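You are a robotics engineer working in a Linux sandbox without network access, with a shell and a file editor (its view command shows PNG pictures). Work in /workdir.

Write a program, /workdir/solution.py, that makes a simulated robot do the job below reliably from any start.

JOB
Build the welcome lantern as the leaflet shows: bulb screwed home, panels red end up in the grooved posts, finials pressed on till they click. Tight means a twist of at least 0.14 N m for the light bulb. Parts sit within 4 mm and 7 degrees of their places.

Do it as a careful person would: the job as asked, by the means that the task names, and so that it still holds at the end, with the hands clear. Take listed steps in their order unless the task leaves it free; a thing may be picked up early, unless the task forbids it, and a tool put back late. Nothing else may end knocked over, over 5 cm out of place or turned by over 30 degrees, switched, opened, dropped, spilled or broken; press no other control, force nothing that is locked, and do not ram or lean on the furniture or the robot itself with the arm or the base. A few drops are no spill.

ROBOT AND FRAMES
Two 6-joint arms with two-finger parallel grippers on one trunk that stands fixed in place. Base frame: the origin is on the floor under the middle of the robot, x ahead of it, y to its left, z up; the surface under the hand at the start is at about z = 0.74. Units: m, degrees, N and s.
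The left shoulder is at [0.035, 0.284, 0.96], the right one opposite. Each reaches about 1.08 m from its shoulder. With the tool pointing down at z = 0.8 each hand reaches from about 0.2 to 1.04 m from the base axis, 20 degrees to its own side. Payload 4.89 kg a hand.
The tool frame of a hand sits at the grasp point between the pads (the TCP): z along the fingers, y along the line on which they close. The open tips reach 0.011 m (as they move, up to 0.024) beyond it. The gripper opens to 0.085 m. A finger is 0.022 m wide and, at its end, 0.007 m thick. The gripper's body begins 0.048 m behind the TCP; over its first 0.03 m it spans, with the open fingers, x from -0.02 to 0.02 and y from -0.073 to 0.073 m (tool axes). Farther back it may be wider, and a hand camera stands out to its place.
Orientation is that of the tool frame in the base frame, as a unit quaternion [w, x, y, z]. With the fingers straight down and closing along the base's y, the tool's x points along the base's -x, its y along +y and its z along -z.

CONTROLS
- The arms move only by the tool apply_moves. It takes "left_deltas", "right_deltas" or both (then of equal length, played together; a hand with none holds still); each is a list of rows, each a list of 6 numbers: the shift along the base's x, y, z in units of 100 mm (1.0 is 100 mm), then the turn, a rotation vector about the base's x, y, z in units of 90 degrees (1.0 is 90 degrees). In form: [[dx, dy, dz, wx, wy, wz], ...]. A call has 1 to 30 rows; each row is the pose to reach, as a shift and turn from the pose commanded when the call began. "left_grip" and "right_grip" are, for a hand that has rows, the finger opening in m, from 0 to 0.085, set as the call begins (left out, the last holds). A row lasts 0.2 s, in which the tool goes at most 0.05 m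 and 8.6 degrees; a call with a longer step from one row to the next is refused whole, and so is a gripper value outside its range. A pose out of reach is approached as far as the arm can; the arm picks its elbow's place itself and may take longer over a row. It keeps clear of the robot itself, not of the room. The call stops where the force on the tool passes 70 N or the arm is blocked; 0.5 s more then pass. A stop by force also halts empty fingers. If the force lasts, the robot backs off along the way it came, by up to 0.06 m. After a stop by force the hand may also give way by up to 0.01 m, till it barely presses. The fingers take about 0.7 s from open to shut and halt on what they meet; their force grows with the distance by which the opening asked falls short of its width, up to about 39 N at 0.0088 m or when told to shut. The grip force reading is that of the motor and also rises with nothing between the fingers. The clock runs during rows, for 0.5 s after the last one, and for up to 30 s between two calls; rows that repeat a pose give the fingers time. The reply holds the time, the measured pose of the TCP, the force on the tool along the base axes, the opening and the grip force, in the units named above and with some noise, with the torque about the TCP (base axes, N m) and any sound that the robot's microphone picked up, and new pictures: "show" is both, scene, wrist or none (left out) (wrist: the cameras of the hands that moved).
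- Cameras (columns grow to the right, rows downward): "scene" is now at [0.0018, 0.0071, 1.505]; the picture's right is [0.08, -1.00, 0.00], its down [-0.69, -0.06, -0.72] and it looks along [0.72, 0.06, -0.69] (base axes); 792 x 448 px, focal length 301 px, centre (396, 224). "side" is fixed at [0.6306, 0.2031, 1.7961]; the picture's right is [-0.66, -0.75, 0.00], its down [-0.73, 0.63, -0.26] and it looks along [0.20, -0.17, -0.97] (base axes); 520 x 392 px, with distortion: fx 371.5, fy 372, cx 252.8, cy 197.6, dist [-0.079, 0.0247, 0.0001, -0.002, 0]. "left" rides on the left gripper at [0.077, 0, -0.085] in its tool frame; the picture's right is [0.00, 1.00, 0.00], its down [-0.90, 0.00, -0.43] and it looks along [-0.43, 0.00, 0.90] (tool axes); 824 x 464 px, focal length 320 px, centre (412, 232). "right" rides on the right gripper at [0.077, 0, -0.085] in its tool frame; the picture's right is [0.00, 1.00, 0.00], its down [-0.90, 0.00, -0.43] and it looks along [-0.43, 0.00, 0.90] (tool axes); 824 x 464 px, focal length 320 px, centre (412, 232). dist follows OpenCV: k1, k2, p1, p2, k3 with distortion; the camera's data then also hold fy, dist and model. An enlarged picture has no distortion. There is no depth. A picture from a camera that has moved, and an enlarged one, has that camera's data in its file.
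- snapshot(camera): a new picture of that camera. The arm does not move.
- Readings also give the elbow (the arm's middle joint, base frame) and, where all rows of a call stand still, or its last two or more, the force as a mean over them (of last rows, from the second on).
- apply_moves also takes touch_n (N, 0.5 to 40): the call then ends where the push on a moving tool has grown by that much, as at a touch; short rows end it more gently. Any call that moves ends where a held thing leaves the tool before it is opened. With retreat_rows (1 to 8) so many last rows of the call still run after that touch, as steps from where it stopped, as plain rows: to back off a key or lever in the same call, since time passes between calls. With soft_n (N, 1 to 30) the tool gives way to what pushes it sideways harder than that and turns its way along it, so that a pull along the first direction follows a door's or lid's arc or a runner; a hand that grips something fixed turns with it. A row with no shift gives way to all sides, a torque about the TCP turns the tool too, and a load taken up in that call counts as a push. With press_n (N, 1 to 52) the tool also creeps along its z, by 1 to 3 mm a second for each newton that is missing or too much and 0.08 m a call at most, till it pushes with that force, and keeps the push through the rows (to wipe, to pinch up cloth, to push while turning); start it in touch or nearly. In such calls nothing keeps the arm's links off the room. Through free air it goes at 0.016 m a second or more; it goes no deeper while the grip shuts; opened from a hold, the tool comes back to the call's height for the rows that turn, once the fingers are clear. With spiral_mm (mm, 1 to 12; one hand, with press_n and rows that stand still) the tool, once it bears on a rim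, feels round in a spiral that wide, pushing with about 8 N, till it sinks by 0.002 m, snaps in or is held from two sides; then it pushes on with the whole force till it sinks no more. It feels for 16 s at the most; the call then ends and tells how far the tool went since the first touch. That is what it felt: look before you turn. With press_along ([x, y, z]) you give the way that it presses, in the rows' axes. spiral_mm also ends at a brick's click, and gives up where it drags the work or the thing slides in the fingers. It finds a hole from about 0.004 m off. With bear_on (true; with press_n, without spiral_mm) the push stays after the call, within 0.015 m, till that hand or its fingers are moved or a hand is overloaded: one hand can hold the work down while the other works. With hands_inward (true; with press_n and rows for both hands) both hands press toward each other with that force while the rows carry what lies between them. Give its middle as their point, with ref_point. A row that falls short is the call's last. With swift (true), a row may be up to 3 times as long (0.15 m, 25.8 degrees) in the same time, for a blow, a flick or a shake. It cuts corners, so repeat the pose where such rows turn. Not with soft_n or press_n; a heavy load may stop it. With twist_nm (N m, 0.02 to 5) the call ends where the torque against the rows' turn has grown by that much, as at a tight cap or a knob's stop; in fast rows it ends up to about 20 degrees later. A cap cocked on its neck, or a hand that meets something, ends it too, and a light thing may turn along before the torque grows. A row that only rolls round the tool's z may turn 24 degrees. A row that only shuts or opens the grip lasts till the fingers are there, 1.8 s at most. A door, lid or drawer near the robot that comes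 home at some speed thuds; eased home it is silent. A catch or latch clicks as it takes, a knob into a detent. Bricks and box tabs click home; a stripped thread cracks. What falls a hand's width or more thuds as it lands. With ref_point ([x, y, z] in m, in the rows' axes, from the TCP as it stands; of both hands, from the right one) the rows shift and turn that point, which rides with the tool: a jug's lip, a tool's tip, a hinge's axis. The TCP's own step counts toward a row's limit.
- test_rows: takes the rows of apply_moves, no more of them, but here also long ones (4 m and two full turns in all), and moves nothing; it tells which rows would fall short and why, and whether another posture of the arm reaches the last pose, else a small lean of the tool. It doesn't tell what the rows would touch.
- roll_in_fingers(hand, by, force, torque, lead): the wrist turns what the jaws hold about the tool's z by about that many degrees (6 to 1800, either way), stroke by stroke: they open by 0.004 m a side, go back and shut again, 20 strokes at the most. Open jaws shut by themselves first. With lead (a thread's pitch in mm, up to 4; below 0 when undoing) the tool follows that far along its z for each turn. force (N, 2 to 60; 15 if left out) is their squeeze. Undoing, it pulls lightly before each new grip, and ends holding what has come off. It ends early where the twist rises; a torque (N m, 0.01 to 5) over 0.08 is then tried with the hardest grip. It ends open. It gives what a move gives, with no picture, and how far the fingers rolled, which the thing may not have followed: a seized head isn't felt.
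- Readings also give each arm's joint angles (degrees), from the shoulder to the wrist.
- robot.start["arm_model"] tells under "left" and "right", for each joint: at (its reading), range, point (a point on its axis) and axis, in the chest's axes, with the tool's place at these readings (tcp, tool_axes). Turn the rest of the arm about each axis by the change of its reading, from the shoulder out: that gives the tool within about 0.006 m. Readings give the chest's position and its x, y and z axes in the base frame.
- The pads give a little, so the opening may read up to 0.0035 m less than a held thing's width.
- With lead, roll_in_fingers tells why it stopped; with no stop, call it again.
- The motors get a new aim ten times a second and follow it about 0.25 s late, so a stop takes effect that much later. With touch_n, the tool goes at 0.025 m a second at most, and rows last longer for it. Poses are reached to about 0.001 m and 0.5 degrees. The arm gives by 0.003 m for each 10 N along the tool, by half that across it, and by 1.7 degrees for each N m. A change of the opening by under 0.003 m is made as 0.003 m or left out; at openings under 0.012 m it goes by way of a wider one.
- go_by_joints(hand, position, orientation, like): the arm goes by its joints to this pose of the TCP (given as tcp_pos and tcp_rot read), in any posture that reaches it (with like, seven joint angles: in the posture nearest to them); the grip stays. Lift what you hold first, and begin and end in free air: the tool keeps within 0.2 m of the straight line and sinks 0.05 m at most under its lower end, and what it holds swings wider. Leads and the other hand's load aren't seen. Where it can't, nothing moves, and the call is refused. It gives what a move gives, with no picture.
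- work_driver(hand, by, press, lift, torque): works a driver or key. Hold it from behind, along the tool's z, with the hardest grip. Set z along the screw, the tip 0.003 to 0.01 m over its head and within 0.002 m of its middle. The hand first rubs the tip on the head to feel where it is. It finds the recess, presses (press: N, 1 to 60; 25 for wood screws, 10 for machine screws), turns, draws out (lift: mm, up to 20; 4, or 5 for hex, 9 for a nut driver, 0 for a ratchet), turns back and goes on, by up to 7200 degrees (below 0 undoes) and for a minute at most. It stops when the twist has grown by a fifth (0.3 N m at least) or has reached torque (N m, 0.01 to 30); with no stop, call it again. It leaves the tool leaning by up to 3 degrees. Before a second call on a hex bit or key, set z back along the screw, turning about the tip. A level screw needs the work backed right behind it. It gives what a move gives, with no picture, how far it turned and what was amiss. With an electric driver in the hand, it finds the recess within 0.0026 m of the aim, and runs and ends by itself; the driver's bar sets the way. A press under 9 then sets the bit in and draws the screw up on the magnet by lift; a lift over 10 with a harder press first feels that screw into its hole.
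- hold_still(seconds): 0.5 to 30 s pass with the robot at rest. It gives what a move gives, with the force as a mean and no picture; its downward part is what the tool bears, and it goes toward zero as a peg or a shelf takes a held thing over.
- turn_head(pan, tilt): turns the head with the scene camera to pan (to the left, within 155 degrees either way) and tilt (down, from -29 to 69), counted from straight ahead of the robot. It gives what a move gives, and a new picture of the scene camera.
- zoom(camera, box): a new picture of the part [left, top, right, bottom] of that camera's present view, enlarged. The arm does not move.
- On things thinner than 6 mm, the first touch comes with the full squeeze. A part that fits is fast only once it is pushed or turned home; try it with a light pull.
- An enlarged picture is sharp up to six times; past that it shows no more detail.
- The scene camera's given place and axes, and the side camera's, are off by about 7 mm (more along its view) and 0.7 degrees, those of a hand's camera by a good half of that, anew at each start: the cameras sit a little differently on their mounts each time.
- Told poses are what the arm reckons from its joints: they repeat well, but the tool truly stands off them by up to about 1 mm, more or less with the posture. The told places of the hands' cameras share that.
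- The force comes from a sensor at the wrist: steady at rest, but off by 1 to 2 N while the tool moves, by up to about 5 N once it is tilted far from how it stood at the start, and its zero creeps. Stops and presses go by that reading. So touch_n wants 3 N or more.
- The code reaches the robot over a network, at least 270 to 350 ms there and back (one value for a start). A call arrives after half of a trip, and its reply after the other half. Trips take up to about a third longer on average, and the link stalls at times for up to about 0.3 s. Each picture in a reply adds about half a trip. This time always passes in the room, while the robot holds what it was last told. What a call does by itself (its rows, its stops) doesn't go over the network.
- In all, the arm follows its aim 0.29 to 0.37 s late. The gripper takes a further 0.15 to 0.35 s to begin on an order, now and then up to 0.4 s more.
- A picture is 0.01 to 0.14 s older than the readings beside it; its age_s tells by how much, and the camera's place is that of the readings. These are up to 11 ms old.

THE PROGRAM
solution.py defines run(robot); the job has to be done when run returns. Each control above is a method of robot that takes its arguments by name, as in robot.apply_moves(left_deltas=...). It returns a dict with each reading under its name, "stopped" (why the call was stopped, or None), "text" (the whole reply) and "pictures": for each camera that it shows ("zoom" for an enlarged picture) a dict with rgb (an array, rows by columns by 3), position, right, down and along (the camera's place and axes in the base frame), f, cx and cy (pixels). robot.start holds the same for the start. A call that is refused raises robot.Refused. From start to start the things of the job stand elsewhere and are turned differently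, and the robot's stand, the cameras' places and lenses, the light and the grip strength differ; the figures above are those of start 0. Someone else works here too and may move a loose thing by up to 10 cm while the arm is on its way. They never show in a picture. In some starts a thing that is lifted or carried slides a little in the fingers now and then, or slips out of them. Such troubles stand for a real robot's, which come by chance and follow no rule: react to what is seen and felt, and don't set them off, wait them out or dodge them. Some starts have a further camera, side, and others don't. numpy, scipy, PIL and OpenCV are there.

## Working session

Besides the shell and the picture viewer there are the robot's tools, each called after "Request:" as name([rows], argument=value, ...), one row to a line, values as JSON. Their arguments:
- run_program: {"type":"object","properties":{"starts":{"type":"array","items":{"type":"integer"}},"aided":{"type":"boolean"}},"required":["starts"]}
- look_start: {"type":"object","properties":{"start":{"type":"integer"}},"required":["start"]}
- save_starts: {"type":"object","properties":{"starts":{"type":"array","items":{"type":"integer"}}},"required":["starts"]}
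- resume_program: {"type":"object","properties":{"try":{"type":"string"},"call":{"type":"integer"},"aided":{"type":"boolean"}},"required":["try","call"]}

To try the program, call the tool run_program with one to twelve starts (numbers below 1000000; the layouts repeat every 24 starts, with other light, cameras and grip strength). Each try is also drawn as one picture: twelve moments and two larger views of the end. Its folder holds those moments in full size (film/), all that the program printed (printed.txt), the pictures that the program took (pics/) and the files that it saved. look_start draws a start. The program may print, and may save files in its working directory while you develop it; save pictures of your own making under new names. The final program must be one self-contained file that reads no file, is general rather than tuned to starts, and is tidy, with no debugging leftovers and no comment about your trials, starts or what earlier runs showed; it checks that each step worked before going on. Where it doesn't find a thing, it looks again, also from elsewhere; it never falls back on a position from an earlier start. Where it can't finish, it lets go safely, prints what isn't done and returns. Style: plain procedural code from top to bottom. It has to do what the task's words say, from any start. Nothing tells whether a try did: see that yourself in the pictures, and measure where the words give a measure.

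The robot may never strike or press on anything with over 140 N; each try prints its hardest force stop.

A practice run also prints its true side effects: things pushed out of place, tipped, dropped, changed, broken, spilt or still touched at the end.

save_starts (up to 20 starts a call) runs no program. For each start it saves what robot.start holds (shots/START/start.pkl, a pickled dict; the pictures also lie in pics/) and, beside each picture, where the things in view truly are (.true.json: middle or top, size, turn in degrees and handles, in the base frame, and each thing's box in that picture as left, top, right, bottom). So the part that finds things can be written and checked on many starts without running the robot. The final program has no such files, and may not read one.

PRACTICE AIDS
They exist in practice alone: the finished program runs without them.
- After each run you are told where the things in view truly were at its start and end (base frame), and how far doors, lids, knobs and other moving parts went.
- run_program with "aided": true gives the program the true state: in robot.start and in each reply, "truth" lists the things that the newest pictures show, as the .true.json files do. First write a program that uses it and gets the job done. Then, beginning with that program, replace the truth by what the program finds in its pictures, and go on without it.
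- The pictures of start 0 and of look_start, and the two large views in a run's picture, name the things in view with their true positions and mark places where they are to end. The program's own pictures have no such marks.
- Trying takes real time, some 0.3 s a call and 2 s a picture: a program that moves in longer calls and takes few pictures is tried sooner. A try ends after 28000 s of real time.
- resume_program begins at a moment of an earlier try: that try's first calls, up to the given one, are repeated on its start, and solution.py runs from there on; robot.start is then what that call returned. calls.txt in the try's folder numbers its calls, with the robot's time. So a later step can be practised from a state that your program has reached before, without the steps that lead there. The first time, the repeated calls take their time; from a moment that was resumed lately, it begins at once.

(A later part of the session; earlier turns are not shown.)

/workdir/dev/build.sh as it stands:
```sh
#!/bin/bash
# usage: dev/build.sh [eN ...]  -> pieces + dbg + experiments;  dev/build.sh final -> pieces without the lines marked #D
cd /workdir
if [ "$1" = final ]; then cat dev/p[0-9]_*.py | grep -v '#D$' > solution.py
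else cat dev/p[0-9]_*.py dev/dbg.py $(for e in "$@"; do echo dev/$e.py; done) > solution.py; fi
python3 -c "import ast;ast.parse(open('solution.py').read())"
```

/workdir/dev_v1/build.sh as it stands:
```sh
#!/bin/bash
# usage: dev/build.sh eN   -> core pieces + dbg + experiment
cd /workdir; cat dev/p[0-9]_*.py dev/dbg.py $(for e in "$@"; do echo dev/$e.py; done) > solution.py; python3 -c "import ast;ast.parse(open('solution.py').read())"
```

```bash
cd /workdir && cat dev/p4_finding.py dev/p5_handling.py
```

```text
# ---------------------------------------------------------------- finding things by their colours

def lattice(xs, ys, zs):
    return np.array(list(itertools.product(xs, ys, zs)), float)


def border(a, b, z, n=6):
    corners = oblong(a, b, z)
    return np.vstack([np.linspace(p, q, n, endpoint=False) for p, q in zip(corners, np.roll(corners, -1, 0))])


def ball(radius, z=0.0):
    return np.vstack([circle(radius * np.cos(a), z + radius * np.sin(a), n=n) for a, n in ((-0.8, 5), (0, 8), (0.8, 5))])


# What marks each kind: colours that are (weight above zero) or are not to be seen at points of its own frame, in mm.
MARKS = {
    "leaflet": [("paper", 1, lattice([0], np.linspace(-200, 200, 11), [10, 60, 120])),
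                ("paper", -0.5, lattice([0], np.linspace(-200, 200, 11), [-10])),
                ("paper", -0.5, lattice([0], [-222, 222], [10, 60, 120]))],
    "base": [("wood", 0.5, border(68, 68, -2)), ("wood", 0.5, border(32, 32, -2, 3)), ("wood", -0.5, border(88, 88, -8))],
    "frame": [("wood", 0.5, border(69, 69, -2)), ("wood", 0.5, border(48, 48, -2)),
              ("wood", -0.3, border(85, 85, -4)), ("wood", -0.3, border(28, 28, -4, 3))],
    "post rack": [("pine", 0.7, border(28, 118, 20, 8)), ("wood", 0.4, lattice([0], np.arange(-100, 101, 10), [70, 130])),
                  ("pine", -0.5, border(46, 136, 12, 8))],
    "panel rack": [("silk", 0.6, lattice([-35, 0, 35], [-75, -25, 25, 75], [115, 50])), ("pine", 0.6, border(54, 94, 18, 8)),
                   ("pine", -0.5, border(71, 111, 10, 8))],
    "post": [("wood", 0.8, lattice([-6, 6], [-6, 6], np.linspace(-124, -6, 8))),
             ("pine", 0.3, np.vstack([lattice([-4, 4], [-4, 4], [-139]), lattice([0], [0], [7, 12])])),
             ("wood", -0.3, lattice([-18, 18], [-18, 18], np.linspace(-120, -10, 5)))],
    "panel": [("red", 0.5, lattice([-38, -15, 15, 38], [0], [-11, -26, -42])),
              ("blue", 0.5, lattice([-38, -15, 15, 38], [0], [-58, -85, -117]))],
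    "ring": [("brass", 1, np.vstack([circle(21, z, n=12) for z in (3, 11)])),
             ("brass", -0.4, circle(37, 7)), ("brass", -0.2, circle(4, 9, n=4))],
    "bulb": [("white", 1, np.vstack([ball(13), circle(5, -22, n=4)])), ("white", -0.7, ball(34))],
    "finial": [("brass", 1, np.vstack([circle(4, z, n=4) for z in (4, 12, 19)])), ("brass", -0.7, ball(25, 12))],
}
# The colours that each kind shows somewhere.
OWN_COLOURS = {"base": "wood", "frame": "wood", "post": "wood pine", "panel": "wood red blue silk", "ring": "brass pine",
               "finial": "brass pine", "bulb": "white", "post rack": "wood pine", "panel rack": "wood pine",
               "spacer": "wood pine", "leaflet": "wood pine brass white red blue silk"}
PLAN = np.stack(np.meshgrid(np.arange(0.46, 1.25, 0.004), np.arange(-0.8, 0.8, 0.004), [TABLE], indexing="ij"), -1)[:, :, 0]
# Places of the left tool from which its camera sees the table: x, y, z, yaw, tilt, roll. The right ones mirror them.
LOOKOUTS = [(0.7, 0.42, 1.15, 0, 0, 0), (0.92, 0.26, 1.09, -10, 22, 140), (0.72, 0.1, 1.15, 0, 0, 0)]
NAMES = ["leaflet", "base", "frame", "panel rack", "post rack", "ring"] + [
    f"{kind} {k}" for kind in ("panel", "post", "finial") for k in (1, 2, 3, 4)] + ["bulb"]
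chance = np.random.default_rng(1)


def rise(values, low, high):
    return np.clip((values - low) / (high - low), 0, 1)


def robot_mask(view):
    mask = np.ones(view["rgb"].shape[:2], np.float32)
    depths = apply(inv(view["pose"]), view["robot"][:, :3])
    for pixel, depth, radius in zip(project(view, view["robot"][:, :3]), depths, view["robot"][:, 3]):
        if depth[2] > radius + 0.02:
            size = view["f"] * (radius + 0.003) * np.linalg.norm(depth) / depth[2] ** 2
            cv2.circle(mask, tuple(int(v) for v in pixel), int(size), 0, -1)
    return mask


def sort_colours(view):
    """Adds maps of the parts' colours to a view. They are judged against the colour of the table."""
    view["free"] = robot_mask(view)
    view["claimed"] = {}
    logs = np.log(view["tone"] ** 2 + 8)
    pixels = project(view, PLAN[38:135:2, 60:340:2])
    bare = sample(logs, pixels)[sample(view["free"], pixels, cv2.BORDER_CONSTANT) > 0.99]
    r, g, b = (logs - np.median(bare[bare[:, 1] >= np.percentile(bare[:, 1], 35)], 0)).transpose(2, 0, 1)
    redness, yellowness = r - g, g - b
    red, blue = rise(redness, 0.5, 0.8), rise(-yellowness, 0.15, 0.35)
    plain = rise(g, -0.35, -0.2) * rise(yellowness, -0.05, -0.02) * rise(-yellowness, -0.1, -0.06) * view["free"]
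    sums = cv2.blur(cv2.blur(np.dstack([g * plain, yellowness * plain, plain]), (51, 51)), (51, 51))
    smooth = cv2.GaussianBlur(yellowness, (0, 0), 1.5)
    brighter, whiter = g - sums[..., 0] / (sums[..., 2] + 0.01), sums[..., 1] / (sums[..., 2] + 0.01) - smooth
    view["colours"] = {
        "table": rise(g, -0.4, -0.25) * rise(-abs(redness), -0.06, -0.04) * rise(-abs(yellowness), -0.06, -0.04),
        "wood": rise(redness, 0.08, 0.14) * rise(-g, 0.2, 0.35) * rise(1.6 * redness - yellowness, -0.05, 0.03) * (1 - red),
        "pine": rise(yellowness, 0.07, 0.13) * rise(g, -0.7, -0.45) * rise(yellowness - redness, -0.02, 0.04),
        "brass": rise(yellowness - 1.4 * np.maximum(redness, 0), 0.04, 0.16),
        "paper": rise(-smooth, 0.012, 0.04) * rise(g, -0.2, -0.05),
        "white": rise(whiter, 0.01, 0.03) * rise(brighter, -0.12, 0.02),
        "red": red, "blue": blue, "silk": np.maximum(np.maximum(red, blue), rise(-g, 1.3, 1.8)),
    }
    view["colours"] = {colour: image * view["free"] for colour, image in view["colours"].items()}
    return view


def blank_out(views, name, T):
    """Notes where a known thing covers the views, and which colours it accounts for there."""
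    kind = kind_of(name)
    for view in views:
        faces = project(view, apply(T, (BARE_BASE if kind == "base" else SHAPES[kind])["faces"]))
        mask = np.zeros(view["free"].shape, np.uint8)
        for face in np.clip(faces, -5000, 5000).round().astype(np.int32):
            cv2.fillConvexPoly(mask, face, 1)
        mask = cv2.dilate(mask, np.ones((5, 5), np.uint8))
        view["free"] = view["free"] * (1 - mask)
        view["claimed"].update({colour: mask | view["claimed"].get(colour, 0) for colour in OWN_COLOURS[kind].split()})


def votes(views, colour):
    """For each view, where it shows the colour unaccounted for, and where it has a say at all."""
    ballots = []
    for view in views:
        image = view["colours"][colour]
        before = rise(image, 0.75, 1) * (1 - view["free"]) * (1 - view["claimed"].get(colour, 0))
        ballots.append((view, np.dstack([image * view["free"] + before, view["free"] + before])))
    return ballots


def evidence(ballots, points):
    """How clearly the views show a colour at these points."""
    total = sum(sample(image, project(view, points), cv2.BORDER_CONSTANT) for view, image in ballots)
    return (total[..., 0] + 0.15) / (total[..., 1] + 0.6)


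def placed(poses, points):
    return points @ poses[:, :3, :3].transpose(0, 2, 1) + poses[:, None, :3, 3]


def likeness(kind, views):
    """A function that tells, for poses, how well a thing of this kind there would explain the colours."""
    ballots = {colour: votes(views, colour) for colour, _, _ in MARKS[kind]}
    return lambda poses: sum(weight * evidence(ballots[colour], placed(poses, points / 1000)).mean(1)
                             for colour, weight, points in MARKS[kind])


def improve(kind, merit, poses, spread, rounds=14):
    """A random search that starts from the best of these poses; spread gives its first steps (shift, turn)."""
    centre = np.array(BULK[kind][0][0])
    for k in range(rounds):
        parents = poses[np.argsort(-merit(poses))[:max(3, 30 - 3 * k)]]
        poses = np.repeat(parents, 240 // len(parents), 0)
        steps = chance.normal(size=(len(poses), 6)) * spread * 0.82 ** k
        centres = placed(poses, centre[None])[:, 0] + steps[:, :3]
        poses[:, :3, :3] = Rotation.from_rotvec(steps[:, 3:], degrees=True).as_matrix() @ poses[:, :3, :3]
        poses[:, :3, 3] = centres - poses[:, :3, :3] @ centre
        poses = np.concatenate([parents, poses])
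    merits = merit(poses)
    return poses[merits.argmax()], merits.max()


def hot_spots(kind, views, heights, count):
    """The points over the table, at one of these heights, where the kind's main colour is densest."""
    size = np.median(BULK[kind][0][1])
    ballots = votes(views, MARKS[kind][0][0])
    density = [(evidence(ballots, PLAN + h * Z) - 0.25) * now["table top"] for h in heights]
    density = np.array([cv2.GaussianBlur(np.maximum(d, 0), (0, 0), size * 150) for d in density])
    spots = []
    for _ in range(count):
        level, row, column = np.unravel_index(density.argmax(), density.shape)
        spots.append(PLAN[row, column] + heights[level] * Z)
        density[:, np.linalg.norm(PLAN - PLAN[row, column], axis=2) < size + 0.03] = 0
    return spots


def seats(kind):
    """The poses in which the racks and the lantern may hold a part."""
    poses = [things["base"] @ T for _, T in free_places(kind)] if kind in PLACES and now.get("turn") == kind else []
    if kind == "post":
        poses += [things["post rack"] @ shift(0, y, 0.152) for y in (-0.1, -0.05, 0, 0.05, 0.1)]
    if kind == "panel":
        poses += [things["panel rack"] @ shift(0, y, 0.133) for y in (-0.075, -0.025, 0.025, 0.075)]
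    return poses


def vacant(kind, T):
    return all(np.linalg.norm(middle(name, U) - middle(kind, T)) > 0.015
               for name, U in things.items() if kind_of(name) == kind)


def find(name, views, anyhow):
    """The likeliest pose of a thing, and its merit: in a seat, resting on the table or, with anyhow, in any way."""
    kind = kind_of(name)
    size, colours = np.median(BULK[kind][0][1]), likeness(kind, views)
    body = np.vstack([points for _, weight, points in MARKS[kind] if weight > 0]) / 1000
    body = body[::len(body) // 12]

    def merit(poses):
        depth = -distance_to_things(placed(poses, body), ["spacer"], table=anyhow)
        return colours(poses) - 0.6 * rise(depth, 0.001, 0.006).mean(1)

    level = np.array([size / 4 + 0.003] * 2 + [0, 0, 0, 8])
    found = [(T, colours(T[None])[0] + 0.05) for T in seats(kind) if vacant(kind, T)]
    for rank, rest in enumerate(RESTING[kind]):
        for spot in hot_spots(kind, views, [apply(rest, MARKS[kind][0][2][0] / 1000)[2]], 5):
            T, value = improve(kind, merit, np.array([shift(*spot[:2], TABLE) @ S @ rest for S in SPINS]), level)
            found.append((T, value - 0.03 * rank))
    if anyhow:
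        for spot in hot_spots(kind, views, np.arange(0.01, 0.2, 0.012), 3):
            poses = np.tile(UPRIGHT, (600, 1, 1))
            poses[:, :3, :3] = Rotation.random(600, random_state=chance).as_matrix()
            poses = at(spot - poses[:, :3, :3] @ MARKS[kind][0][2].mean(0) / 1000, poses)
            T, value = improve(kind, merit, poses, np.array([size / 6 + 0.006] * 3 + [12] * 3), 18)
            found.append((T, value - 0.04))
    return max(found, key=lambda f: f[1])


def find_table(views):
    """Finds the table's top and the line of its front edge."""
    top = (evidence(votes(views, "table"), PLAN) > 0.4).astype(np.uint8)
    labels, stats = cv2.connectedComponentsWithStats(cv2.morphologyEx(top, cv2.MORPH_OPEN, np.ones((3, 3))))[1:3]
    top = labels == 1 + stats[1:, cv2.CC_STAT_AREA].argmax()
    front = PLAN[top.argmax(0), np.arange(top.shape[1])][75:325]
    x, slope = least_squares(lambda v: v[0] + v[1] * front[:, 1] - front[:, 0], [np.median(front[:, 0]), 0],
                             loss="cauchy", f_scale=0.004).x
    now["table"] = shift(x - 0.002, 0, TABLE) @ turn(Z, -np.degrees(np.arctan(slope)))
    hull = cv2.convexHull(np.argwhere(top)[:, ::-1].astype(np.int32))
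    now["table top"] = cv2.fillConvexPoly(np.zeros(top.shape, np.float32), hull, 1)


def enter(views, name, T):
    things[name] = T
    blank_out(views, name, T)


def locate(views, anyhow=()):
    """Finds in the views all the things that are not known. Those named in anyhow may lie in any way."""
    views = [sort_colours(dict(view, pose=view["told"] @ mount_error[view["hand"]])) for view in views]
    if "leaflet" not in things:
        find_table(views)
    for name, T in things.items():
        blank_out(views, name, T)
    for name in [name for name in NAMES if name not in things]:
        if name in things:
            continue
        kind = kind_of(name)
        T, merit = find(name, views, name in anyhow)
        if kind in ("base", "frame", "post rack", "panel rack") or name in anyhow:
            tilt = 4 * (min(abs(lean(T) - lean(rest)) for rest in RESTING[kind] + [UPRIGHT]) > 0.01)
            sights = [dict(view, around=scenery()) for view in views]
            T, share = max((refine(name, U, sights, UPRIGHT, (0.004, 0.004, tilt / 1000, tilt, tilt, 4), (5, 4, 3, 3))
                            for U in lookalikes(name, T, tilt > 0)), key=lambda fit: fit[1])
            log('  edge share', name, round(share, 2)) #D
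        log('  found', name, fmt(T), 'merit %.2f' % merit, nearest_truth(name, T, views)) #D
        if merit < 0.36:
            raise Trouble(f"the {kind} is not to be seen")
        if kind.endswith("rack"):
            things[name], part = T, kind_of(name[:-4])
            poses = np.array(seats(part))
            for k, index in enumerate(np.argsort(-likeness(part, views)(poses))[:4]):
                enter(views, f"{part} {k + 1}", poses[index])
                log('  seat', part, fmt(poses[index]), nearest_truth(part, poses[index], views)) #D
        enter(views, name, T)
        if kind == "frame" and "spacer" not in things:
            things["spacer"] = at((*T[:2, 3], TABLE), T)
        if kind == "leaflet":
            local = apply(inv(T), PLAN)
            now["table top"] *= (local[..., 0] < 0) | (abs(local[..., 1]) > 0.26)


def look_round(again):
    """Pictures of the whole table from both hands; when it is done again, from somewhat other places."""
    views = []
    for hand, side in SIDE.items():
        park(OTHER[hand])
        for x, y, z, yaw, tilt, roll in LOOKOUTS:
            spot = np.array([x, y * side, z]) + again * chance.uniform((-0.05, -0.06, -0.03), (0, 0.06, 0))
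            travel(hand, at(spot, pointing(yaw * side, tilt) @ turn(Z, roll * side)), 0.085)
            views.append(take_picture(hand))
            keepview(views[-1], 'survey') #D
            views[-1]['truth'] = now.get('truth') #D
        park(hand)
    return views


# ---------------------------------------------------------------- choosing grips

# For each kind: the point that the pads take, and how far the fingers may reach below it.
GRIP_POINT = {"base": (0, 0, 0.016), "ring": (0, 0, 0.007), "bulb": (0, 0, 0), "post": (0, 0, -0.02),
              "panel": (0, 0, -0.012), "frame": (0, -0.0585, -0.004), "finial": (0, 0, 0.016)}
UNDERREACH = {"base": 0.012, "ring": 0.005, "bulb": 0.013, "post": 0.008, "panel": 0.012, "frame": 0.0032,
              "finial": 0.0078}
# How far a part is lifted to come free, and how high over its place it is lined up.
LIFT = {"post": 0.025, "panel": 0.025}
HOVER = {"ring": 0.031, "bulb": 0.013, "post": 0.02, "panel": 0.135, "frame": 0.023, "finial": 0.015}
# How far from its final height a part may be when it counts as put in.
SEATED = {"ring": 0.004, "bulb": 0.005, "post": 0.004, "panel": 0.004, "frame": 0.004, "finial": 0.007}
# Where a part is aimed, beside its measured place, in one attempt after the other.
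AIMS = [(0, 0), (0, 0), (0.0008, 0), (0, 0.0008), (-0.0008, 0), (0, -0.0008), (0, 0)]
STANDOFF = shift(z=-0.045)
SPINS = [turn(Z, a) for a in range(0, 360, 15)]
QUARTERS = [turn(Z, a) for a in range(0, 360, 90)]
# For each place in the lantern, the poses in which a part may sit there, in the base's own frame.
PLACES = {
    "ring": [SPINS],
    "bulb": [[shift(z=0.068) @ S for S in SPINS]],
    "post": [[Q @ shift(-0.055, -0.055, 0.13)] for Q in QUARTERS],
    "panel": [[Q @ shift(0, -0.055, 0.128) @ S for S in QUARTERS[::2]] for Q in QUARTERS],
    "frame": [[shift(z=0.138) @ Q for Q in QUARTERS]],
    "finial": [[Q @ shift(-0.055, -0.055, 0.138) @ S for S in SPINS] for Q in QUARTERS],
}


def gap_for(name):
    return WIDTH[kind_of(name)] + (0.014 if kind_of(name) in ("finial", "post") else 0.02)


def grips_for(name, T, askew=False):
    """Tool poses that hold the part at T, and a cost for each. With askew it may turn a little in the fingers."""
    kind = kind_of(name)
    tilts = np.arange(-60, 61, 7.5)
    if kind in ("post", "panel", "frame"):
        sides = QUARTERS if kind == "frame" else [UPRIGHT]
        turns = range(0, 360, 90 if kind == "post" else 180)
        offsets = {"post": (0,), "panel": (0, -0.025, 0.025), "frame": (0, -0.018, 0.018)}[kind]
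        choices = [(T @ Q @ shift(x) @ at(GRIP_POINT[kind], pointing(yaw, tilt)), abs(x) * 25 + (tilt / 60) ** 2)
                   for Q in sides for x in offsets for yaw in turns for tilt in tilts]
    else:
        point, axis = apply(T, GRIP_POINT[kind]), T[:3, 2]
        along = heading(axis) if lean(T) > 20 else 0
        choices = [(at(point, pointing(along + yaw, tilt)), 0) for yaw in range(0, 360, 15) for tilt in tilts]
        limit = {"finial": 1.1, "bulb": 0.5}.get(kind, 0.1) if askew else 0.1
        choices = [(G, 2 * abs(G[:3, 1] @ axis)) for G, _ in choices if abs(G[:3, 1] @ axis) < limit]
    grips, costs = map(np.array, zip(*choices))
    lowest = 0.011 * (abs(grips[:, 2, 0]) + abs(grips[:, 2, 2]))
    upward = unit(Z - grips[:, 2:3, 1] * grips[:, :3, 1])
    grips = grips @ shift(z=0.011 - fingertip(WIDTH[kind] - 0.002))
    if kind in ("bulb", "finial") and lean(T) > 30:
        costs = costs + ((grips @ turn(Y, -38))[:, :3, 2] @ T[:3, 2]) ** 4
    grips[:, :3, 3] += upward * np.maximum(lowest - UNDERREACH[kind], 0)[:, None]
    return grips, costs


def strain(hand, T):
    """How awkward tool poses are for the arm; infinite where they are out of its reach."""
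    Q = posture(hand, T)
    stretch, swing, roll = np.hypot(Q[:, 1], Q[:, 2]), np.degrees(abs(Q[:, 4])), np.degrees(abs(Q[:, 5]))
    tilt = lean(np.reshape(T, (-1, 4, 4)) @ DOWN)
    cost = (tilt / 45) ** 2 + (np.maximum(stretch - 0.76, 0) / 0.045) ** 2 + (swing / 70) ** 4 + (roll / 170) ** 4
    return np.where(within_reach(Q) & (tilt < 62), cost, np.inf)


def crowding(hand, T, width, ignore):
    """A cost for how close the hand comes to things at these poses, open and on its way in."""
    room = np.min([clearance(hand, posture(hand, U), width, ignore, table=False, other=parked(OTHER[hand]))
                   for U in (T, T @ shift(z=-0.025))], 0)
    return np.where(room > 0.0008, (np.maximum(0.009 - room, 0) / 0.004) ** 2, np.inf)


def choose(name, goals, hover, askew=False, hands=tuple(SIDE)):
    """The best hand, grip and goal (its index) for taking a part to one of the goals, given as (pose, cost)."""
    kind, best = kind_of(name), (np.inf, None)
    poses, extra = map(np.array, zip(*goals))
    for hand in hands:
        if hand in held:
            grips, costs, T = tool(hand)[None], np.zeros(1), tool(hand) @ held[hand][1]
        else:
            T = things[name]
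            grips, costs = grips_for(name, T, askew)
            costs = costs + strain(hand, grips) + 0.05 * strain(hand, grips @ STANDOFF)
            costs += 0.05 * strain(hand, shift(z=LIFT.get(kind, 0.015)) @ grips)
            costs += 2 * max(-SIDE[hand] * T[1, 3], 0)
            grips, costs = grips[costs < np.inf], costs[costs < np.inf]
            if len(grips):
                costs += crowding(hand, grips, gap_for(name), [name, "spacer"] if kind == "frame" else [name])
        if not (costs < np.inf).any():
            continue
        ends = (poses[None] @ inv(T) @ grips[:, None]).reshape(-1, 4, 4)
        total = (costs[:, None] + extra).ravel() + (strain(hand, ends) + strain(hand, shift(z=hover) @ ends)) / 2
        order = np.argsort(total)
        for batch in np.array_split(order[:min(np.isfinite(total).sum(), 2000)], 10):
            if len(batch) and total[batch[0]] < best[0]:
                cost = total[batch] + crowding(hand, ends[batch], gap_for(name), [name, "base"] if kind == "ring" else [name])
                if cost.min() < best[0]:
                    k = batch[cost.argmin()]
                    best = (cost.min(), (hand, grips[k // len(poses)], k % len(poses)))
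    return best[1]


# ---------------------------------------------------------------- picking up and putting down

def pick_up(hand, name, grip):
    """From the standoff: closes the fingers on the part and lifts it."""
    kind = kind_of(name)
    near = grip @ shift(z=-0.02)
    stopped = straight(hand, near, 0.008, touch_n=6)
    settle(hand, near)
    if stopped or straight(hand, grip, 0.004, touch_n=6):
        straight(hand, grip @ STANDOFF)
        raise Trouble(f"the fingers met something on the way to the {kind}")
    set_grip(hand, 0)
    log('   closed on', name, opening(hand), now[hand + '_grip_force'], force(hand), 'off', (inv(grip) @ tool(hand))[:3, 3].round(4)); now['t grip'] = now['t'] #D
    if not 0.6 * WIDTH[kind] < opening(hand) < WIDTH[kind] + (0.008 if kind == "finial" else 0.002):
        set_grip(hand, gap_for(name))
        straight(hand, grip @ STANDOFF)
        raise Trouble(f"the fingers did not close on the {kind}")
    T = now["taken from"] = things.pop(name)
    held[hand] = (name, shift(*(inv(tool(hand)) @ grip)[:3, 3] * [1, 0, 1]) @ inv(grip) @ T)
    straight(hand, shift(z=LIFT.get(kind, 0.015)) @ tool(hand), 0.006)


def take(name, goals, hover, askew=False):
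    """Goes to a part, measures it and picks it up. Returns the hand, or None if no grip leads to a goal."""
    plan = choose(name, goals(), hover, askew)
    hand = plan[0] if plan else min(SIDE, key=lambda h: np.linalg.norm(things[name][:3, 3] - shoulder(h)))
    for _ in SIDE:
        views = inspect(hand, name)
        plan = choose(name, goals(), hover, askew, [hand]) or choose(name, goals(), hover, askew, [OTHER[hand]])
        if plan is None or plan[0] == hand:
            break
        hand = plan[0]
    if plan is None:
        return None
    park(OTHER[hand])
    travel(hand, plan[1] @ STANDOFF, gap_for(name))
    views.append(take_picture(hand, extent(name, things[name])))
    examine(name, views)
    grip = min(grips_for(name, things[name], askew)[0], key=lambda G: np.dot(apart(G, plan[1]), (1, 0.002)))
    log('   grip', name, hand, fmt(grip @ DOWN), np.round(apart(grip, plan[1]), 4)) #D
    straight(hand, grip @ STANDOFF)
    pick_up(hand, name, grip)
    return hand


def let_go(hand):
    name, grip = held.pop(hand)
    things[name] = tool(hand) @ grip
    set_grip(hand, gap_for(name))
    straight(hand, tool(hand) @ STANDOFF, 0.008)


def lower(hand, goal):
    """Lowers the hand till it touches; returns how far above the goal that is."""
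    if tool(hand)[2, 3] - goal[2, 3] > 0.035:
        if straight(hand, shift(z=0.01) @ goal, 0.005, rest=0, touch_n=5):
            return tool(hand)[2, 3] - goal[2, 3]
    straight(hand, shift(z=-0.004) @ goal, 0.002, touch_n=4)
    return tool(hand)[2, 3] - goal[2, 3]


def free_spots(name, near, room):
    """Places on the table with that much room round them, nearest to the given point first."""
    grid = np.array([(x, y, TABLE + 0.01) for x in np.arange(0.58, 0.9, 0.01) for y in np.arange(-0.6, 0.61, 0.01)])
    grid = grid[(inland(grid) > 0.07) & (distance_to_things(grid, [name], table=False) > room)]
    return sorted(grid * [1, 1, 0] + TABLE * Z, key=lambda p: np.linalg.norm(p[:2] - near[:2]))


def set_down(hand, goals):
    """Puts what the hand holds at one of the goals."""
    name = held[hand][0]
    plan = choose(name, goals, 0.015, hands=[hand])
    if plan is None:
        raise Trouble(f"there is no place to put the {kind_of(name)} down")
    P = goals[plan[2]][0]
    travel(hand, shift(z=0.015) @ P @ inv(held[hand][1]), step=0.02 if name == "base" else 0.036)
    left = lower(hand, P @ inv(held[hand][1]))
    log('   set down', name, fmt(P), 'left', round(left, 4)) #D
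    let_go(hand)
    things[name] = P


def lay_aside(name, avoid=None):
    """Lays a loose part in an open place near the robot, its top toward the nearer shoulder."""
    kind, T = kind_of(name), things[name]
    rest = RESTING[kind][-1 if kind == "frame" or kind == "finial" and lean(T) < 30 else 0]
    goals = []
    for hand in SIDE:
        spots = free_spots(name, np.array([0.68, 0.3 * SIDE[hand]]), 0.1 if kind == "post" else 0.06)
        spots = [p for p in spots if avoid is None or np.linalg.norm(p[:2] - avoid[:2]) > 0.17]
        for spot in spots[:1]:
            facing = heading(shoulder(hand) - spot)
            goals += [(shift(*spot) @ turn(Z, facing + a) @ rest, bool(lean(rest)) * (a / 35) ** 2) for a in range(-90, 91, 15)]

    def rolled():
        """The goals, rolled about the part's axis as the part lies now."""
        T = things.get(name, tool(hand) @ held[hand][1] if hand in held else None)
        angle = heading(T[2, :2]) - heading(rest[2, :2]) if lean(rest) else 0
        return [(P @ turn(Z, -angle), cost) for P, cost in goals]

    hand = take(name, rolled, 0.015, askew=True)
    if hand is None:
        raise Trouble(f"the {kind} is out of reach")
    set_down(hand, rolled())


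def free_places(kind):
    taken = {slot for name, (slot, _) in mounted.items() if kind_of(name) == kind}
    return [(slot, T) for slot, poses in enumerate(PLACES[kind]) if slot not in taken for T in poses]


def insert(hand, place):
    """Brings the held part to its place in the lantern and lets it go there."""
    name = held[hand][0]
    kind = kind_of(name)

    def goal():
        return things["base"] @ place @ inv(held[hand][1])

    above = shift(z=HOVER[kind])
    travel(hand, shift(z=0.008) @ above @ goal())
    for x, y in AIMS:
        if apart(tool(OTHER[hand]), parked(OTHER[hand]))[0] < 0.02:
            watch(hand)
        measure_held(hand)
        aim = shift(x, y) @ goal()
        for _ in range(2):
            try:
                straight(hand, above @ aim, 0.005)
                settle(hand, above @ aim)
                left = lower(hand, aim)
                break
            except InTheWay:
                straight(hand, shift(z=0.004) @ above @ aim, 0.005)
                park(OTHER[hand])
                left = 1
        log('   lowered', name, 'left', round(left, 4), force(hand), 'side', ((tool(hand)[:3, 3] - aim[:3, 3]) * 1000).round(1)) #D
        if left < (0.006 if kind == "finial" else 0.003):
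            let_go(hand)
            return
        straight(hand, shift(z=0.004) @ above @ aim, 0.005)
    raise Trouble(f"the {kind} does not go into its place")


def seat_of(name):
    """The free place in the lantern in which the part sits, as (slot, pose in the base's frame), or None."""
    kind = kind_of(name)
    for slot, place in free_places(kind):
        offset, angle = difference(things["base"] @ place, things[name])
        if np.linalg.norm(offset[:2]) < 0.003 and abs(offset[2]) < SEATED[kind] and np.linalg.norm(angle) < 9:
            return slot, place
    return None


def check_seated(hand, name):
    """Looks whether a part that was let go sits in its place, and notes it as mounted."""
    points = extent(name, things[name])
    views = [take_picture(h, points) for h in SIDE if h == hand or apart(tool(h), parked(h))[0] > 0.02]
    for view in views:
        del view["around"][name]
    fits = [refine(name, things[name], [view], UPRIGHT, (0.001, 0.001, 0.0005, 1, 1, 1), (10, 6, 3, 3)) for view in views]
    for view, fit in zip(views, fits): note('seated ' + name, view['hand'], view, [(name, fit[0])], fit[1]) #D
    T, share = max(fits, key=lambda fit: fit[1])
    seat = seat_of(name)
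    if share < 0.5 or seat is None or apart(T, things[name])[0] > 0.004:
        del things[name]
        raise Trouble(f"the {kind_of(name)} does not sit in its place")
    mounted[name] = seat
    place_base(things["base"])


def mount(name):
    kind = kind_of(name)
    places = free_places(kind)

    def goals():
        return [(things["base"] @ T, 0) for _, T in places]

    hand = take(name, goals, HOVER[kind])
    if hand is None:
        lay_aside(name, things["base"][:3, 3])
        hand = take(name, goals, HOVER[kind])
    if hand is None:
        raise Trouble(f"no grip takes the {kind} to its place")
    plan = choose(name, goals(), HOVER[kind], hands=[hand])
    if plan is None:
        raise Trouble(f"the {kind} cannot be brought to its place")
    insert(hand, places[plan[2]][1])
    check_seated(hand, name)
```

```bash
cd /workdir && cat dev/p7_job.py dev/dbg.py dev/off.py dev/t5.py tools.py
```

```text
# ---------------------------------------------------------------- the steps of the job

ORDER = ("ring", "bulb", "post", "panel", "frame", "finial")
SMALL = ("ring", "bulb", "finial")
BUILDING_SPOT = np.array([0.71, 0.0])


def upright_tool(point, name, width):
    """The hand and the pose, fingers straight down, that suit this point over a mounted part best."""
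    best = (np.inf, None, None)
    for hand in SIDE:
        poses = np.array([at(point, pointing(yaw)) for yaw in range(-90, 91, 15)])
        costs = strain(hand, poses) + strain(hand, shift(z=0.04) @ poses) + crowding(hand, poses, width, [name])
        if costs.min() < best[0]:
            best = (costs.min(), hand, poses[costs.argmin()])
    if best[1] is None:
        raise Trouble(f"the {kind_of(name)} is out of reach")
    park(OTHER[best[1]])
    return best[1:]


def find_base_again(hand):
    """Measures the base after it was handled, which may have turned it."""
    B = things["base"]
    view = look_from_elsewhere(hand, "base", B, [])
    B, share = best_fit("base", [turn_about(B, a) for a in sorted(range(-32, 33, 4), key=abs)], [view], UPRIGHT,
                        (0.01, 0.01, 0, 0, 0, 5), (X, Y), 0.012)
    note('base again', hand, view, [('base', B)], share) #D
    if share < 0.55:
        del things["base"]
        raise Trouble("the base is not where it was seen")
    place_base(B)


def bring_base_near():
    """Sets the base where both hands reach all round the lantern."""
    small = {name: things.pop(name) for name in list(things) if kind_of(name) in SMALL}
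    spots = free_spots("base", BUILDING_SPOT, 0.12)
    things.update(small)
    if not spots or farthest(spots[0]) > farthest(things["base"][:3, 3]) - 0.02:
        return
    for name, T in small.items():
        if np.linalg.norm((middle(name, T) - spots[0])[:2]) < 0.135:
            lay_aside(name, spots[0])
    goals = [(at(spots[0] + 0.03 * Z, things["base"]), 0)]
    hand = take("base", lambda: goals, 0.015)
    if hand is not None:
        set_down(hand, goals)
        find_base_again(hand)


def farthest(point):
    return max(np.linalg.norm((point - shoulder(hand))[:2]) for hand in SIDE)


def bulb_height(hand):
    """How far the middle of the globe is above the base."""
    T = things["bulb"]
    view = look_from_elsewhere(hand, "bulb", T, [], SLANTED)
    seat = mounted.pop("bulb")
    place_base(things["base"])
    B, _ = fit_base(dict(view, around={}), 0.003)
    T, share = best_fit("bulb", [B @ shift(z=0.062)], [dict(view, around={"base": B})], UPRIGHT,
                        (0.0003, 0.0003, 0.005, 0, 0, 0), (Z, 0 * Z), 0.008)
    note('bulb height', hand, view, [('bulb', T)], share); log('   bulb height', T[2, 3] - B[2, 3]) #D
    mounted["bulb"] = seat
    place_base(things["base"])
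    return T[2, 3] - B[2, 3]


def tighten_bulb():
    """Screws the bulb in till it is tight, and looks whether it has gone down all the way."""
    hand, G = upright_tool(things["bulb"][:3, 3] + 0.004 * Z, "bulb", 0.06)
    travel(hand, shift(z=0.045) @ G, 0.06)
    straight(hand, shift(z=0.02) @ G)
    settle(hand, shift(z=0.02) @ G)
    stopped = straight(hand, G, 0.004, touch_n=6)
    for _ in range(5):
        stopped = stopped or call("roll_in_fingers", hand=hand, by=600, force=15, torque=0.22, lead=2.8)["stopped"]
    sunk = G[2, 3] - tool(hand)[2, 3]
    log('   screwed', stopped, sunk) #D
    straight(hand, shift(z=0.05) @ tool(hand), grip=0.06)
    find_base_again(hand)
    height = bulb_height(hand)
    mounted["bulb"] = (0, shift(z=height))
    place_base(things["base"])
    if "hold nothing" in (stopped or ""):
        del mounted["bulb"], things["bulb"]
        place_base(things["base"])
    if "torque asked for" not in (stopped or "") or height > 0.0635:
        raise Trouble("the bulb is not screwed home")


def press_finial(name):
    """Presses a finial with the shut fingertips, harder and harder, till it clicks."""
    hand, G = upright_tool(things[name][:3, 3] + (0.025 + fingertip(0)) * Z, name, 0)
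    travel(hand, shift(z=0.03) @ G, 0)
    set_grip(hand, 0)
    now["clicked"] = False
    high = lower(hand, G)
    for push in (12, 20, 28, 36, 44, 52, 52):
        if now["clicked"] or not -0.003 < high < 0.007:
            break
        play(hand, [tool(hand)] * 4, press_n=push)
    log('   pressed', name, 'first touch', round(high, 4), 'push', push, 'now', round(tool(hand)[2, 3] - G[2, 3], 4), now['clicked']) #D
    home = now["clicked"] or -0.003 < high < 0.007 and tool(hand)[2, 3] - G[2, 3] < 0.0008
    straight(hand, shift(z=0.03) @ G, 0.006)
    if not home:
        del mounted[name], things[name]
        place_base(things["base"])
        raise Trouble("a finial did not click")


def get_to_know_the_table():
    views = look_round(now["rounds"] > 0)
    now["rounds"] += 1
    things.clear()
    locate(views)
    for hand in SIDE:
        calibrate(hand)
    B = things["base"]
    things.clear()
    locate(views)
    if apart(B, things["base"])[0] < 0.01:
        place_base(B)


def look_again():
    """Finds what is lost, and the small loose parts, which may have been pushed."""
    views = look_round(True)
    lost = [name for name in NAMES if name not in things]
    for name in [name for name in things if kind_of(name) in SMALL and name not in mounted]:
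        del things[name]
    locate(views, lost)
    place_base(things["base"])


def next_step(done):
    """The next thing to do, as (title, function, arguments); None when all is done."""
    if "survey" not in done:
        return "survey", get_to_know_the_table, ()
    if any(name not in things for name in NAMES):
        return "search", look_again, ()
    if "base" not in done and not mounted and farthest(things["base"][:3, 3]) > 0.79:
        return "base", bring_base_near, ()
    for kind in ORDER:
        now["turn"] = kind
        names = [name for name in NAMES if kind_of(name) == kind]
        for name in names:
            if name not in mounted and seat_of(name):
                mounted[name] = seat_of(name)
                place_base(things["base"])
            if name in mounted and f"{name} fast" not in done and kind in ("bulb", "finial"):
                return (f"{name} fast", tighten_bulb, ()) if kind == "bulb" else (f"{name} fast", press_finial, (name,))
        for name in names:
            if name not in mounted:
                return name, mount, (name,)
    return None


def come_clear():
    """After a trouble: puts back what a hand holds, and draws both hands away."""
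    for hand in list(held):
        try:
            park(OTHER[hand])
            set_down(hand, [(now["taken from"], 0)])
        except Trouble:
            if hand in held:
                straight(hand, shift(z=-0.2) @ tool(hand), 0.005, touch_n=5)
                name = held[hand][0]
                let_go(hand)
                del things[name]
    for hand in SIDE:
        try:
            park(hand)
        except Trouble:
            straight(hand, tool(hand) @ STANDOFF, 0.008, touch_n=10)


def run(robot):
    now.update(robot.start, robot=robot, rounds=0)
    done, setbacks = set(), 0
    while setbacks < 7 and (step := next_step(done)):
        title, action, arguments = step
        log('=====', title, now['t']) #D
        try:
            action(*arguments)
            done.add(title)
            setbacks *= title == "search"
        except Trouble as trouble:
            print(f"{title}: {trouble}")
            log('TROUBLE', title, trouble); call('zoom', camera='scene', box=[236, 90, 556, 290]) #D
            setbacks += 1
            come_clear()
    come_clear()
    call('zoom', camera='scene', box=[296, 140, 496, 280]) #D
    undone = [name for name in NAMES if kind_of(name) in ORDER
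              and (name not in mounted or kind_of(name) in ("bulb", "finial") and f"{name} fast" not in done)]
    print("Not done: " + ", ".join(undone) if undone else "The lantern is built.")


# ---- development only
import pickle, time
def log(*a):
    with open('log.txt', 'a') as f: print(*a, file=f)
def rep(h, tag=''):
    log(tag, 't', now['t'], 'pos', now[h + '_tcp_pos'], 'F', now[h + '_force'], 'T', now[h + '_torque'], 'w', now[h + '_width'], 'gf', now[h + '_grip_force'], [l for l in now['text'].split('\n') if not l.startswith(('left_', 'right_', 't:', 'chest', 'head', 'left joints', 'right joints'))])
def truth(name):
    return [(t['centre'], t['yaw'], t['tilt']) for t in now.get('truth', []) if name in t['name']]
def begin(robot):
    now['robot'] = robot; now.update(robot.start)
def keep(name, reply):
    for k, p in reply['pictures'].items():
        q = dict(p); q['rgb'] = cv2.imencode('.png', p['rgb'])[1]
        pickle.dump(dict(q, truth=reply.get('truth')), open(f'{name}_{k}.pkl', 'wb'))
def overlay(view, items):
    im = np.clip(view['rgb'][..., ::-1], 0, 255).astype(np.uint8).copy()
    for name, T in items:
        pts, _ = outline(view, name, T)
        for u in project(view, apply(T, pts)):
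            cv2.circle(im, tuple(int(a) for a in np.round((u - 0.5) * 16)), 18, (0, 255, 0), -1, cv2.LINE_AA, 4)
    return im
def fmt(T):
    return '(%.3f %.3f %.3f) yaw %.0f lean %.0f>%.0f' % (*T[:3, 3], heading(T[:3, 0]), lean(T), heading(T[:3, 2]))
def keepview(view, tag):
    now['nv'] = now.get('nv', 0) + 1
    v = {k: x for k, x in view.items() if k not in ('tone', 'rgb') and isinstance(k, str)}
    v['jpg'] = cv2.imencode('.png', view['rgb'].astype(np.uint8))[1]; v['truth'] = now.get('truth'); v['held'] = dict(held)
    pickle.dump(v, open('v%03d_%s.pkl' % (now['nv'], tag.replace(' ', '')), 'wb'))
def show(view, items, tag):
    keepview(view, tag)
    cv2.imwrite('o%03d_%s.jpg' % (now['nv'], tag.replace(' ', '')), overlay(view, items))
def scene(P, k=6):
    c = now['scam']; d = np.array(P) - c['position']; z = d @ c['along']
    u, v = 396 + c['f'] * (d @ c['right']) / z, 224 + c['f'] * (d @ c['down']) / z
    call('zoom', camera='scene', box=[float(a) for a in (u - 396 / k, v - 224 / k, u + 396 / k, v + 224 / k)])
K0 = {'left': [0, -.0013, .003, -.0033, -.0019, -.0039], 'right': [-.0002, -.00302, -.00622, .00132, .00065, .00348]}
def cal0():
    for h, k in K0.items(): mount_error[h] = nudge(np.r_[k[:3], -np.degrees(k[3:])])
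def nearest_truth(name, T, views=None):
    c = [t for t in (sum((v.get('truth') or [] for v in views), []) if views else now.get('truth') or []) if t['name'].endswith(kind_of(name))]
    if not c: return ''
    m = apply(T, {'post': (0, 0, -.064), 'bulb': (0, 0, -.0145), 'base': (0, 0, -.002)}.get(kind_of(name), BULK[kind_of(name)][0][0]))
    t = min(c, key=lambda t: np.linalg.norm(np.array(t['centre']) - m))
    return 'err %s yaw %s tilt %s' % (((m - t['centre']) * 1000).round().astype(int), int(t['yaw']), t['tilt'])
def note(tag, hand, view, items, share):
    view = dict(view, around=dict(view['around'], **dict(items)))
    show(view, items, tag)
    log('%3d t%4.0f' % (now['nv'], now['t']), tag, hand, fmt(items[0][1]) if items else '', 'share %.2f' % share, nearest_truth(*items[0]) if items else '')
import sys, json, glob, os; sys.path.insert(0,'/workdir')
from tools import montage
for _f in sorted(glob.glob('/workdir/dev/p[0-9]_*.py'))+['/workdir/dev/dbg.py']:
    exec(compile(open(_f).read(), _f, 'exec'))
def settool(hand, T, width=.085):
    q = Rotation.from_matrix(T[:3,:3]).as_quat(); now[hand+'_tcp_pos']=T[:3,3]; now[hand+'_tcp_rot']=[q[3],*q[:3]]; now[hand+'_width']=width
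for _h in SIDE: settool(_h, parked(_h))
def fake(hand, p, width=0.085):
    axes = np.array([p["right"], p["down"], p["along"]], float).T
    C = shift(*p['position']); C[:3,:3]=Rotation.from_matrix(axes).as_matrix()
    T = C @ inv(HAND_CAMERA); q = Rotation.from_matrix(T[:3,:3]).as_quat()
    now[hand+'_tcp_pos']=T[:3,3]; now[hand+'_tcp_rot']=[q[3],*q[:3]]; now[hand+'_width']=width
    return view_of(hand, p)
def loadpng(hand, f, width=0.085):
    p=json.load(open(f[:-4]+'.json')); p['rgb']=cv2.imread(f)[...,::-1].copy(); return fake(hand,p,width)
def loadpkl(hand, f, width=0.085):
    p=pickle.load(open(f,'rb'))
    if p['rgb'].ndim<3: p['rgb']=cv2.imdecode(p['rgb'],1)
    v=fake(hand,p,p.get('opening',width)); v['truth']=p.get('truth'); return v
def loadview(f):
    v=pickle.load(open(f,'rb')); rgb=cv2.imdecode(v['jpg'],1).astype(np.float32)
    v['rgb']=rgb; v['tone']=np.sqrt(cv2.GaussianBlur(rgb,(0,0),0.8)); return v

def log(*a): print(*a)
def survey_data(s, run='017'):
    vs=[loadview(f) for f in sorted(glob.glob(f'/workdir/runs/{run}_start{s}/v*survey.pkl'))][:6]
    seen=[]
    for t in sum((v['truth'] for v in vs), []):
        if not any(q['name']==t['name'] and np.linalg.norm(np.subtract(q['centre'],t['centre']))<.01 for q in seen): seen.append(t)
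    return vs, seen
exec(open('/workdir/dev/off.py').read())
import time
ims=[]
for s in map(int,sys.argv[1:]):
    t0=time.time(); L=[]; log=lambda *a: L.append(' '.join(map(str,a)))
    vs,tr=survey_data(s); things.clear(); locate(vs)
    import re
    print(s,*[l.split()[1][:3]+(re.search(r'merit 0(\S+)',l).group(1) if 'merit' in l else '')+('/%d'%np.linalg.norm(list(map(int,re.search(r'err \[(.*?)\]',l).group(1).split()))) if 'err' in l else '') for l in L if 'edge' not in l],'%.0fs'%(time.time()-t0))
import cv2, numpy as np, json, glob, pickle
def montage(files, out, cols=2, scale=1.0):
    ims=[cv2.imread(f) if isinstance(f,str) else f for f in files]
    h=max(i.shape[0] for i in ims); w=max(i.shape[1] for i in ims)
    rows=(len(ims)+cols-1)//cols
    M=np.zeros((rows*h,cols*w,3),np.uint8)
    for k,i in enumerate(ims):
        M[(k//cols)*h:(k//cols)*h+i.shape[0],(k%cols)*w:(k%cols)*w+i.shape[1]]=i
    if scale!=1: M=cv2.resize(M,None,fx=scale,fy=scale,interpolation=cv2.INTER_AREA if scale<1 else cv2.INTER_CUBIC)
    cv2.imwrite(out,M)
```

```bash
cd /workdir && dev/build.sh && wc -l solution.py
```

```text
1749 solution.py
```

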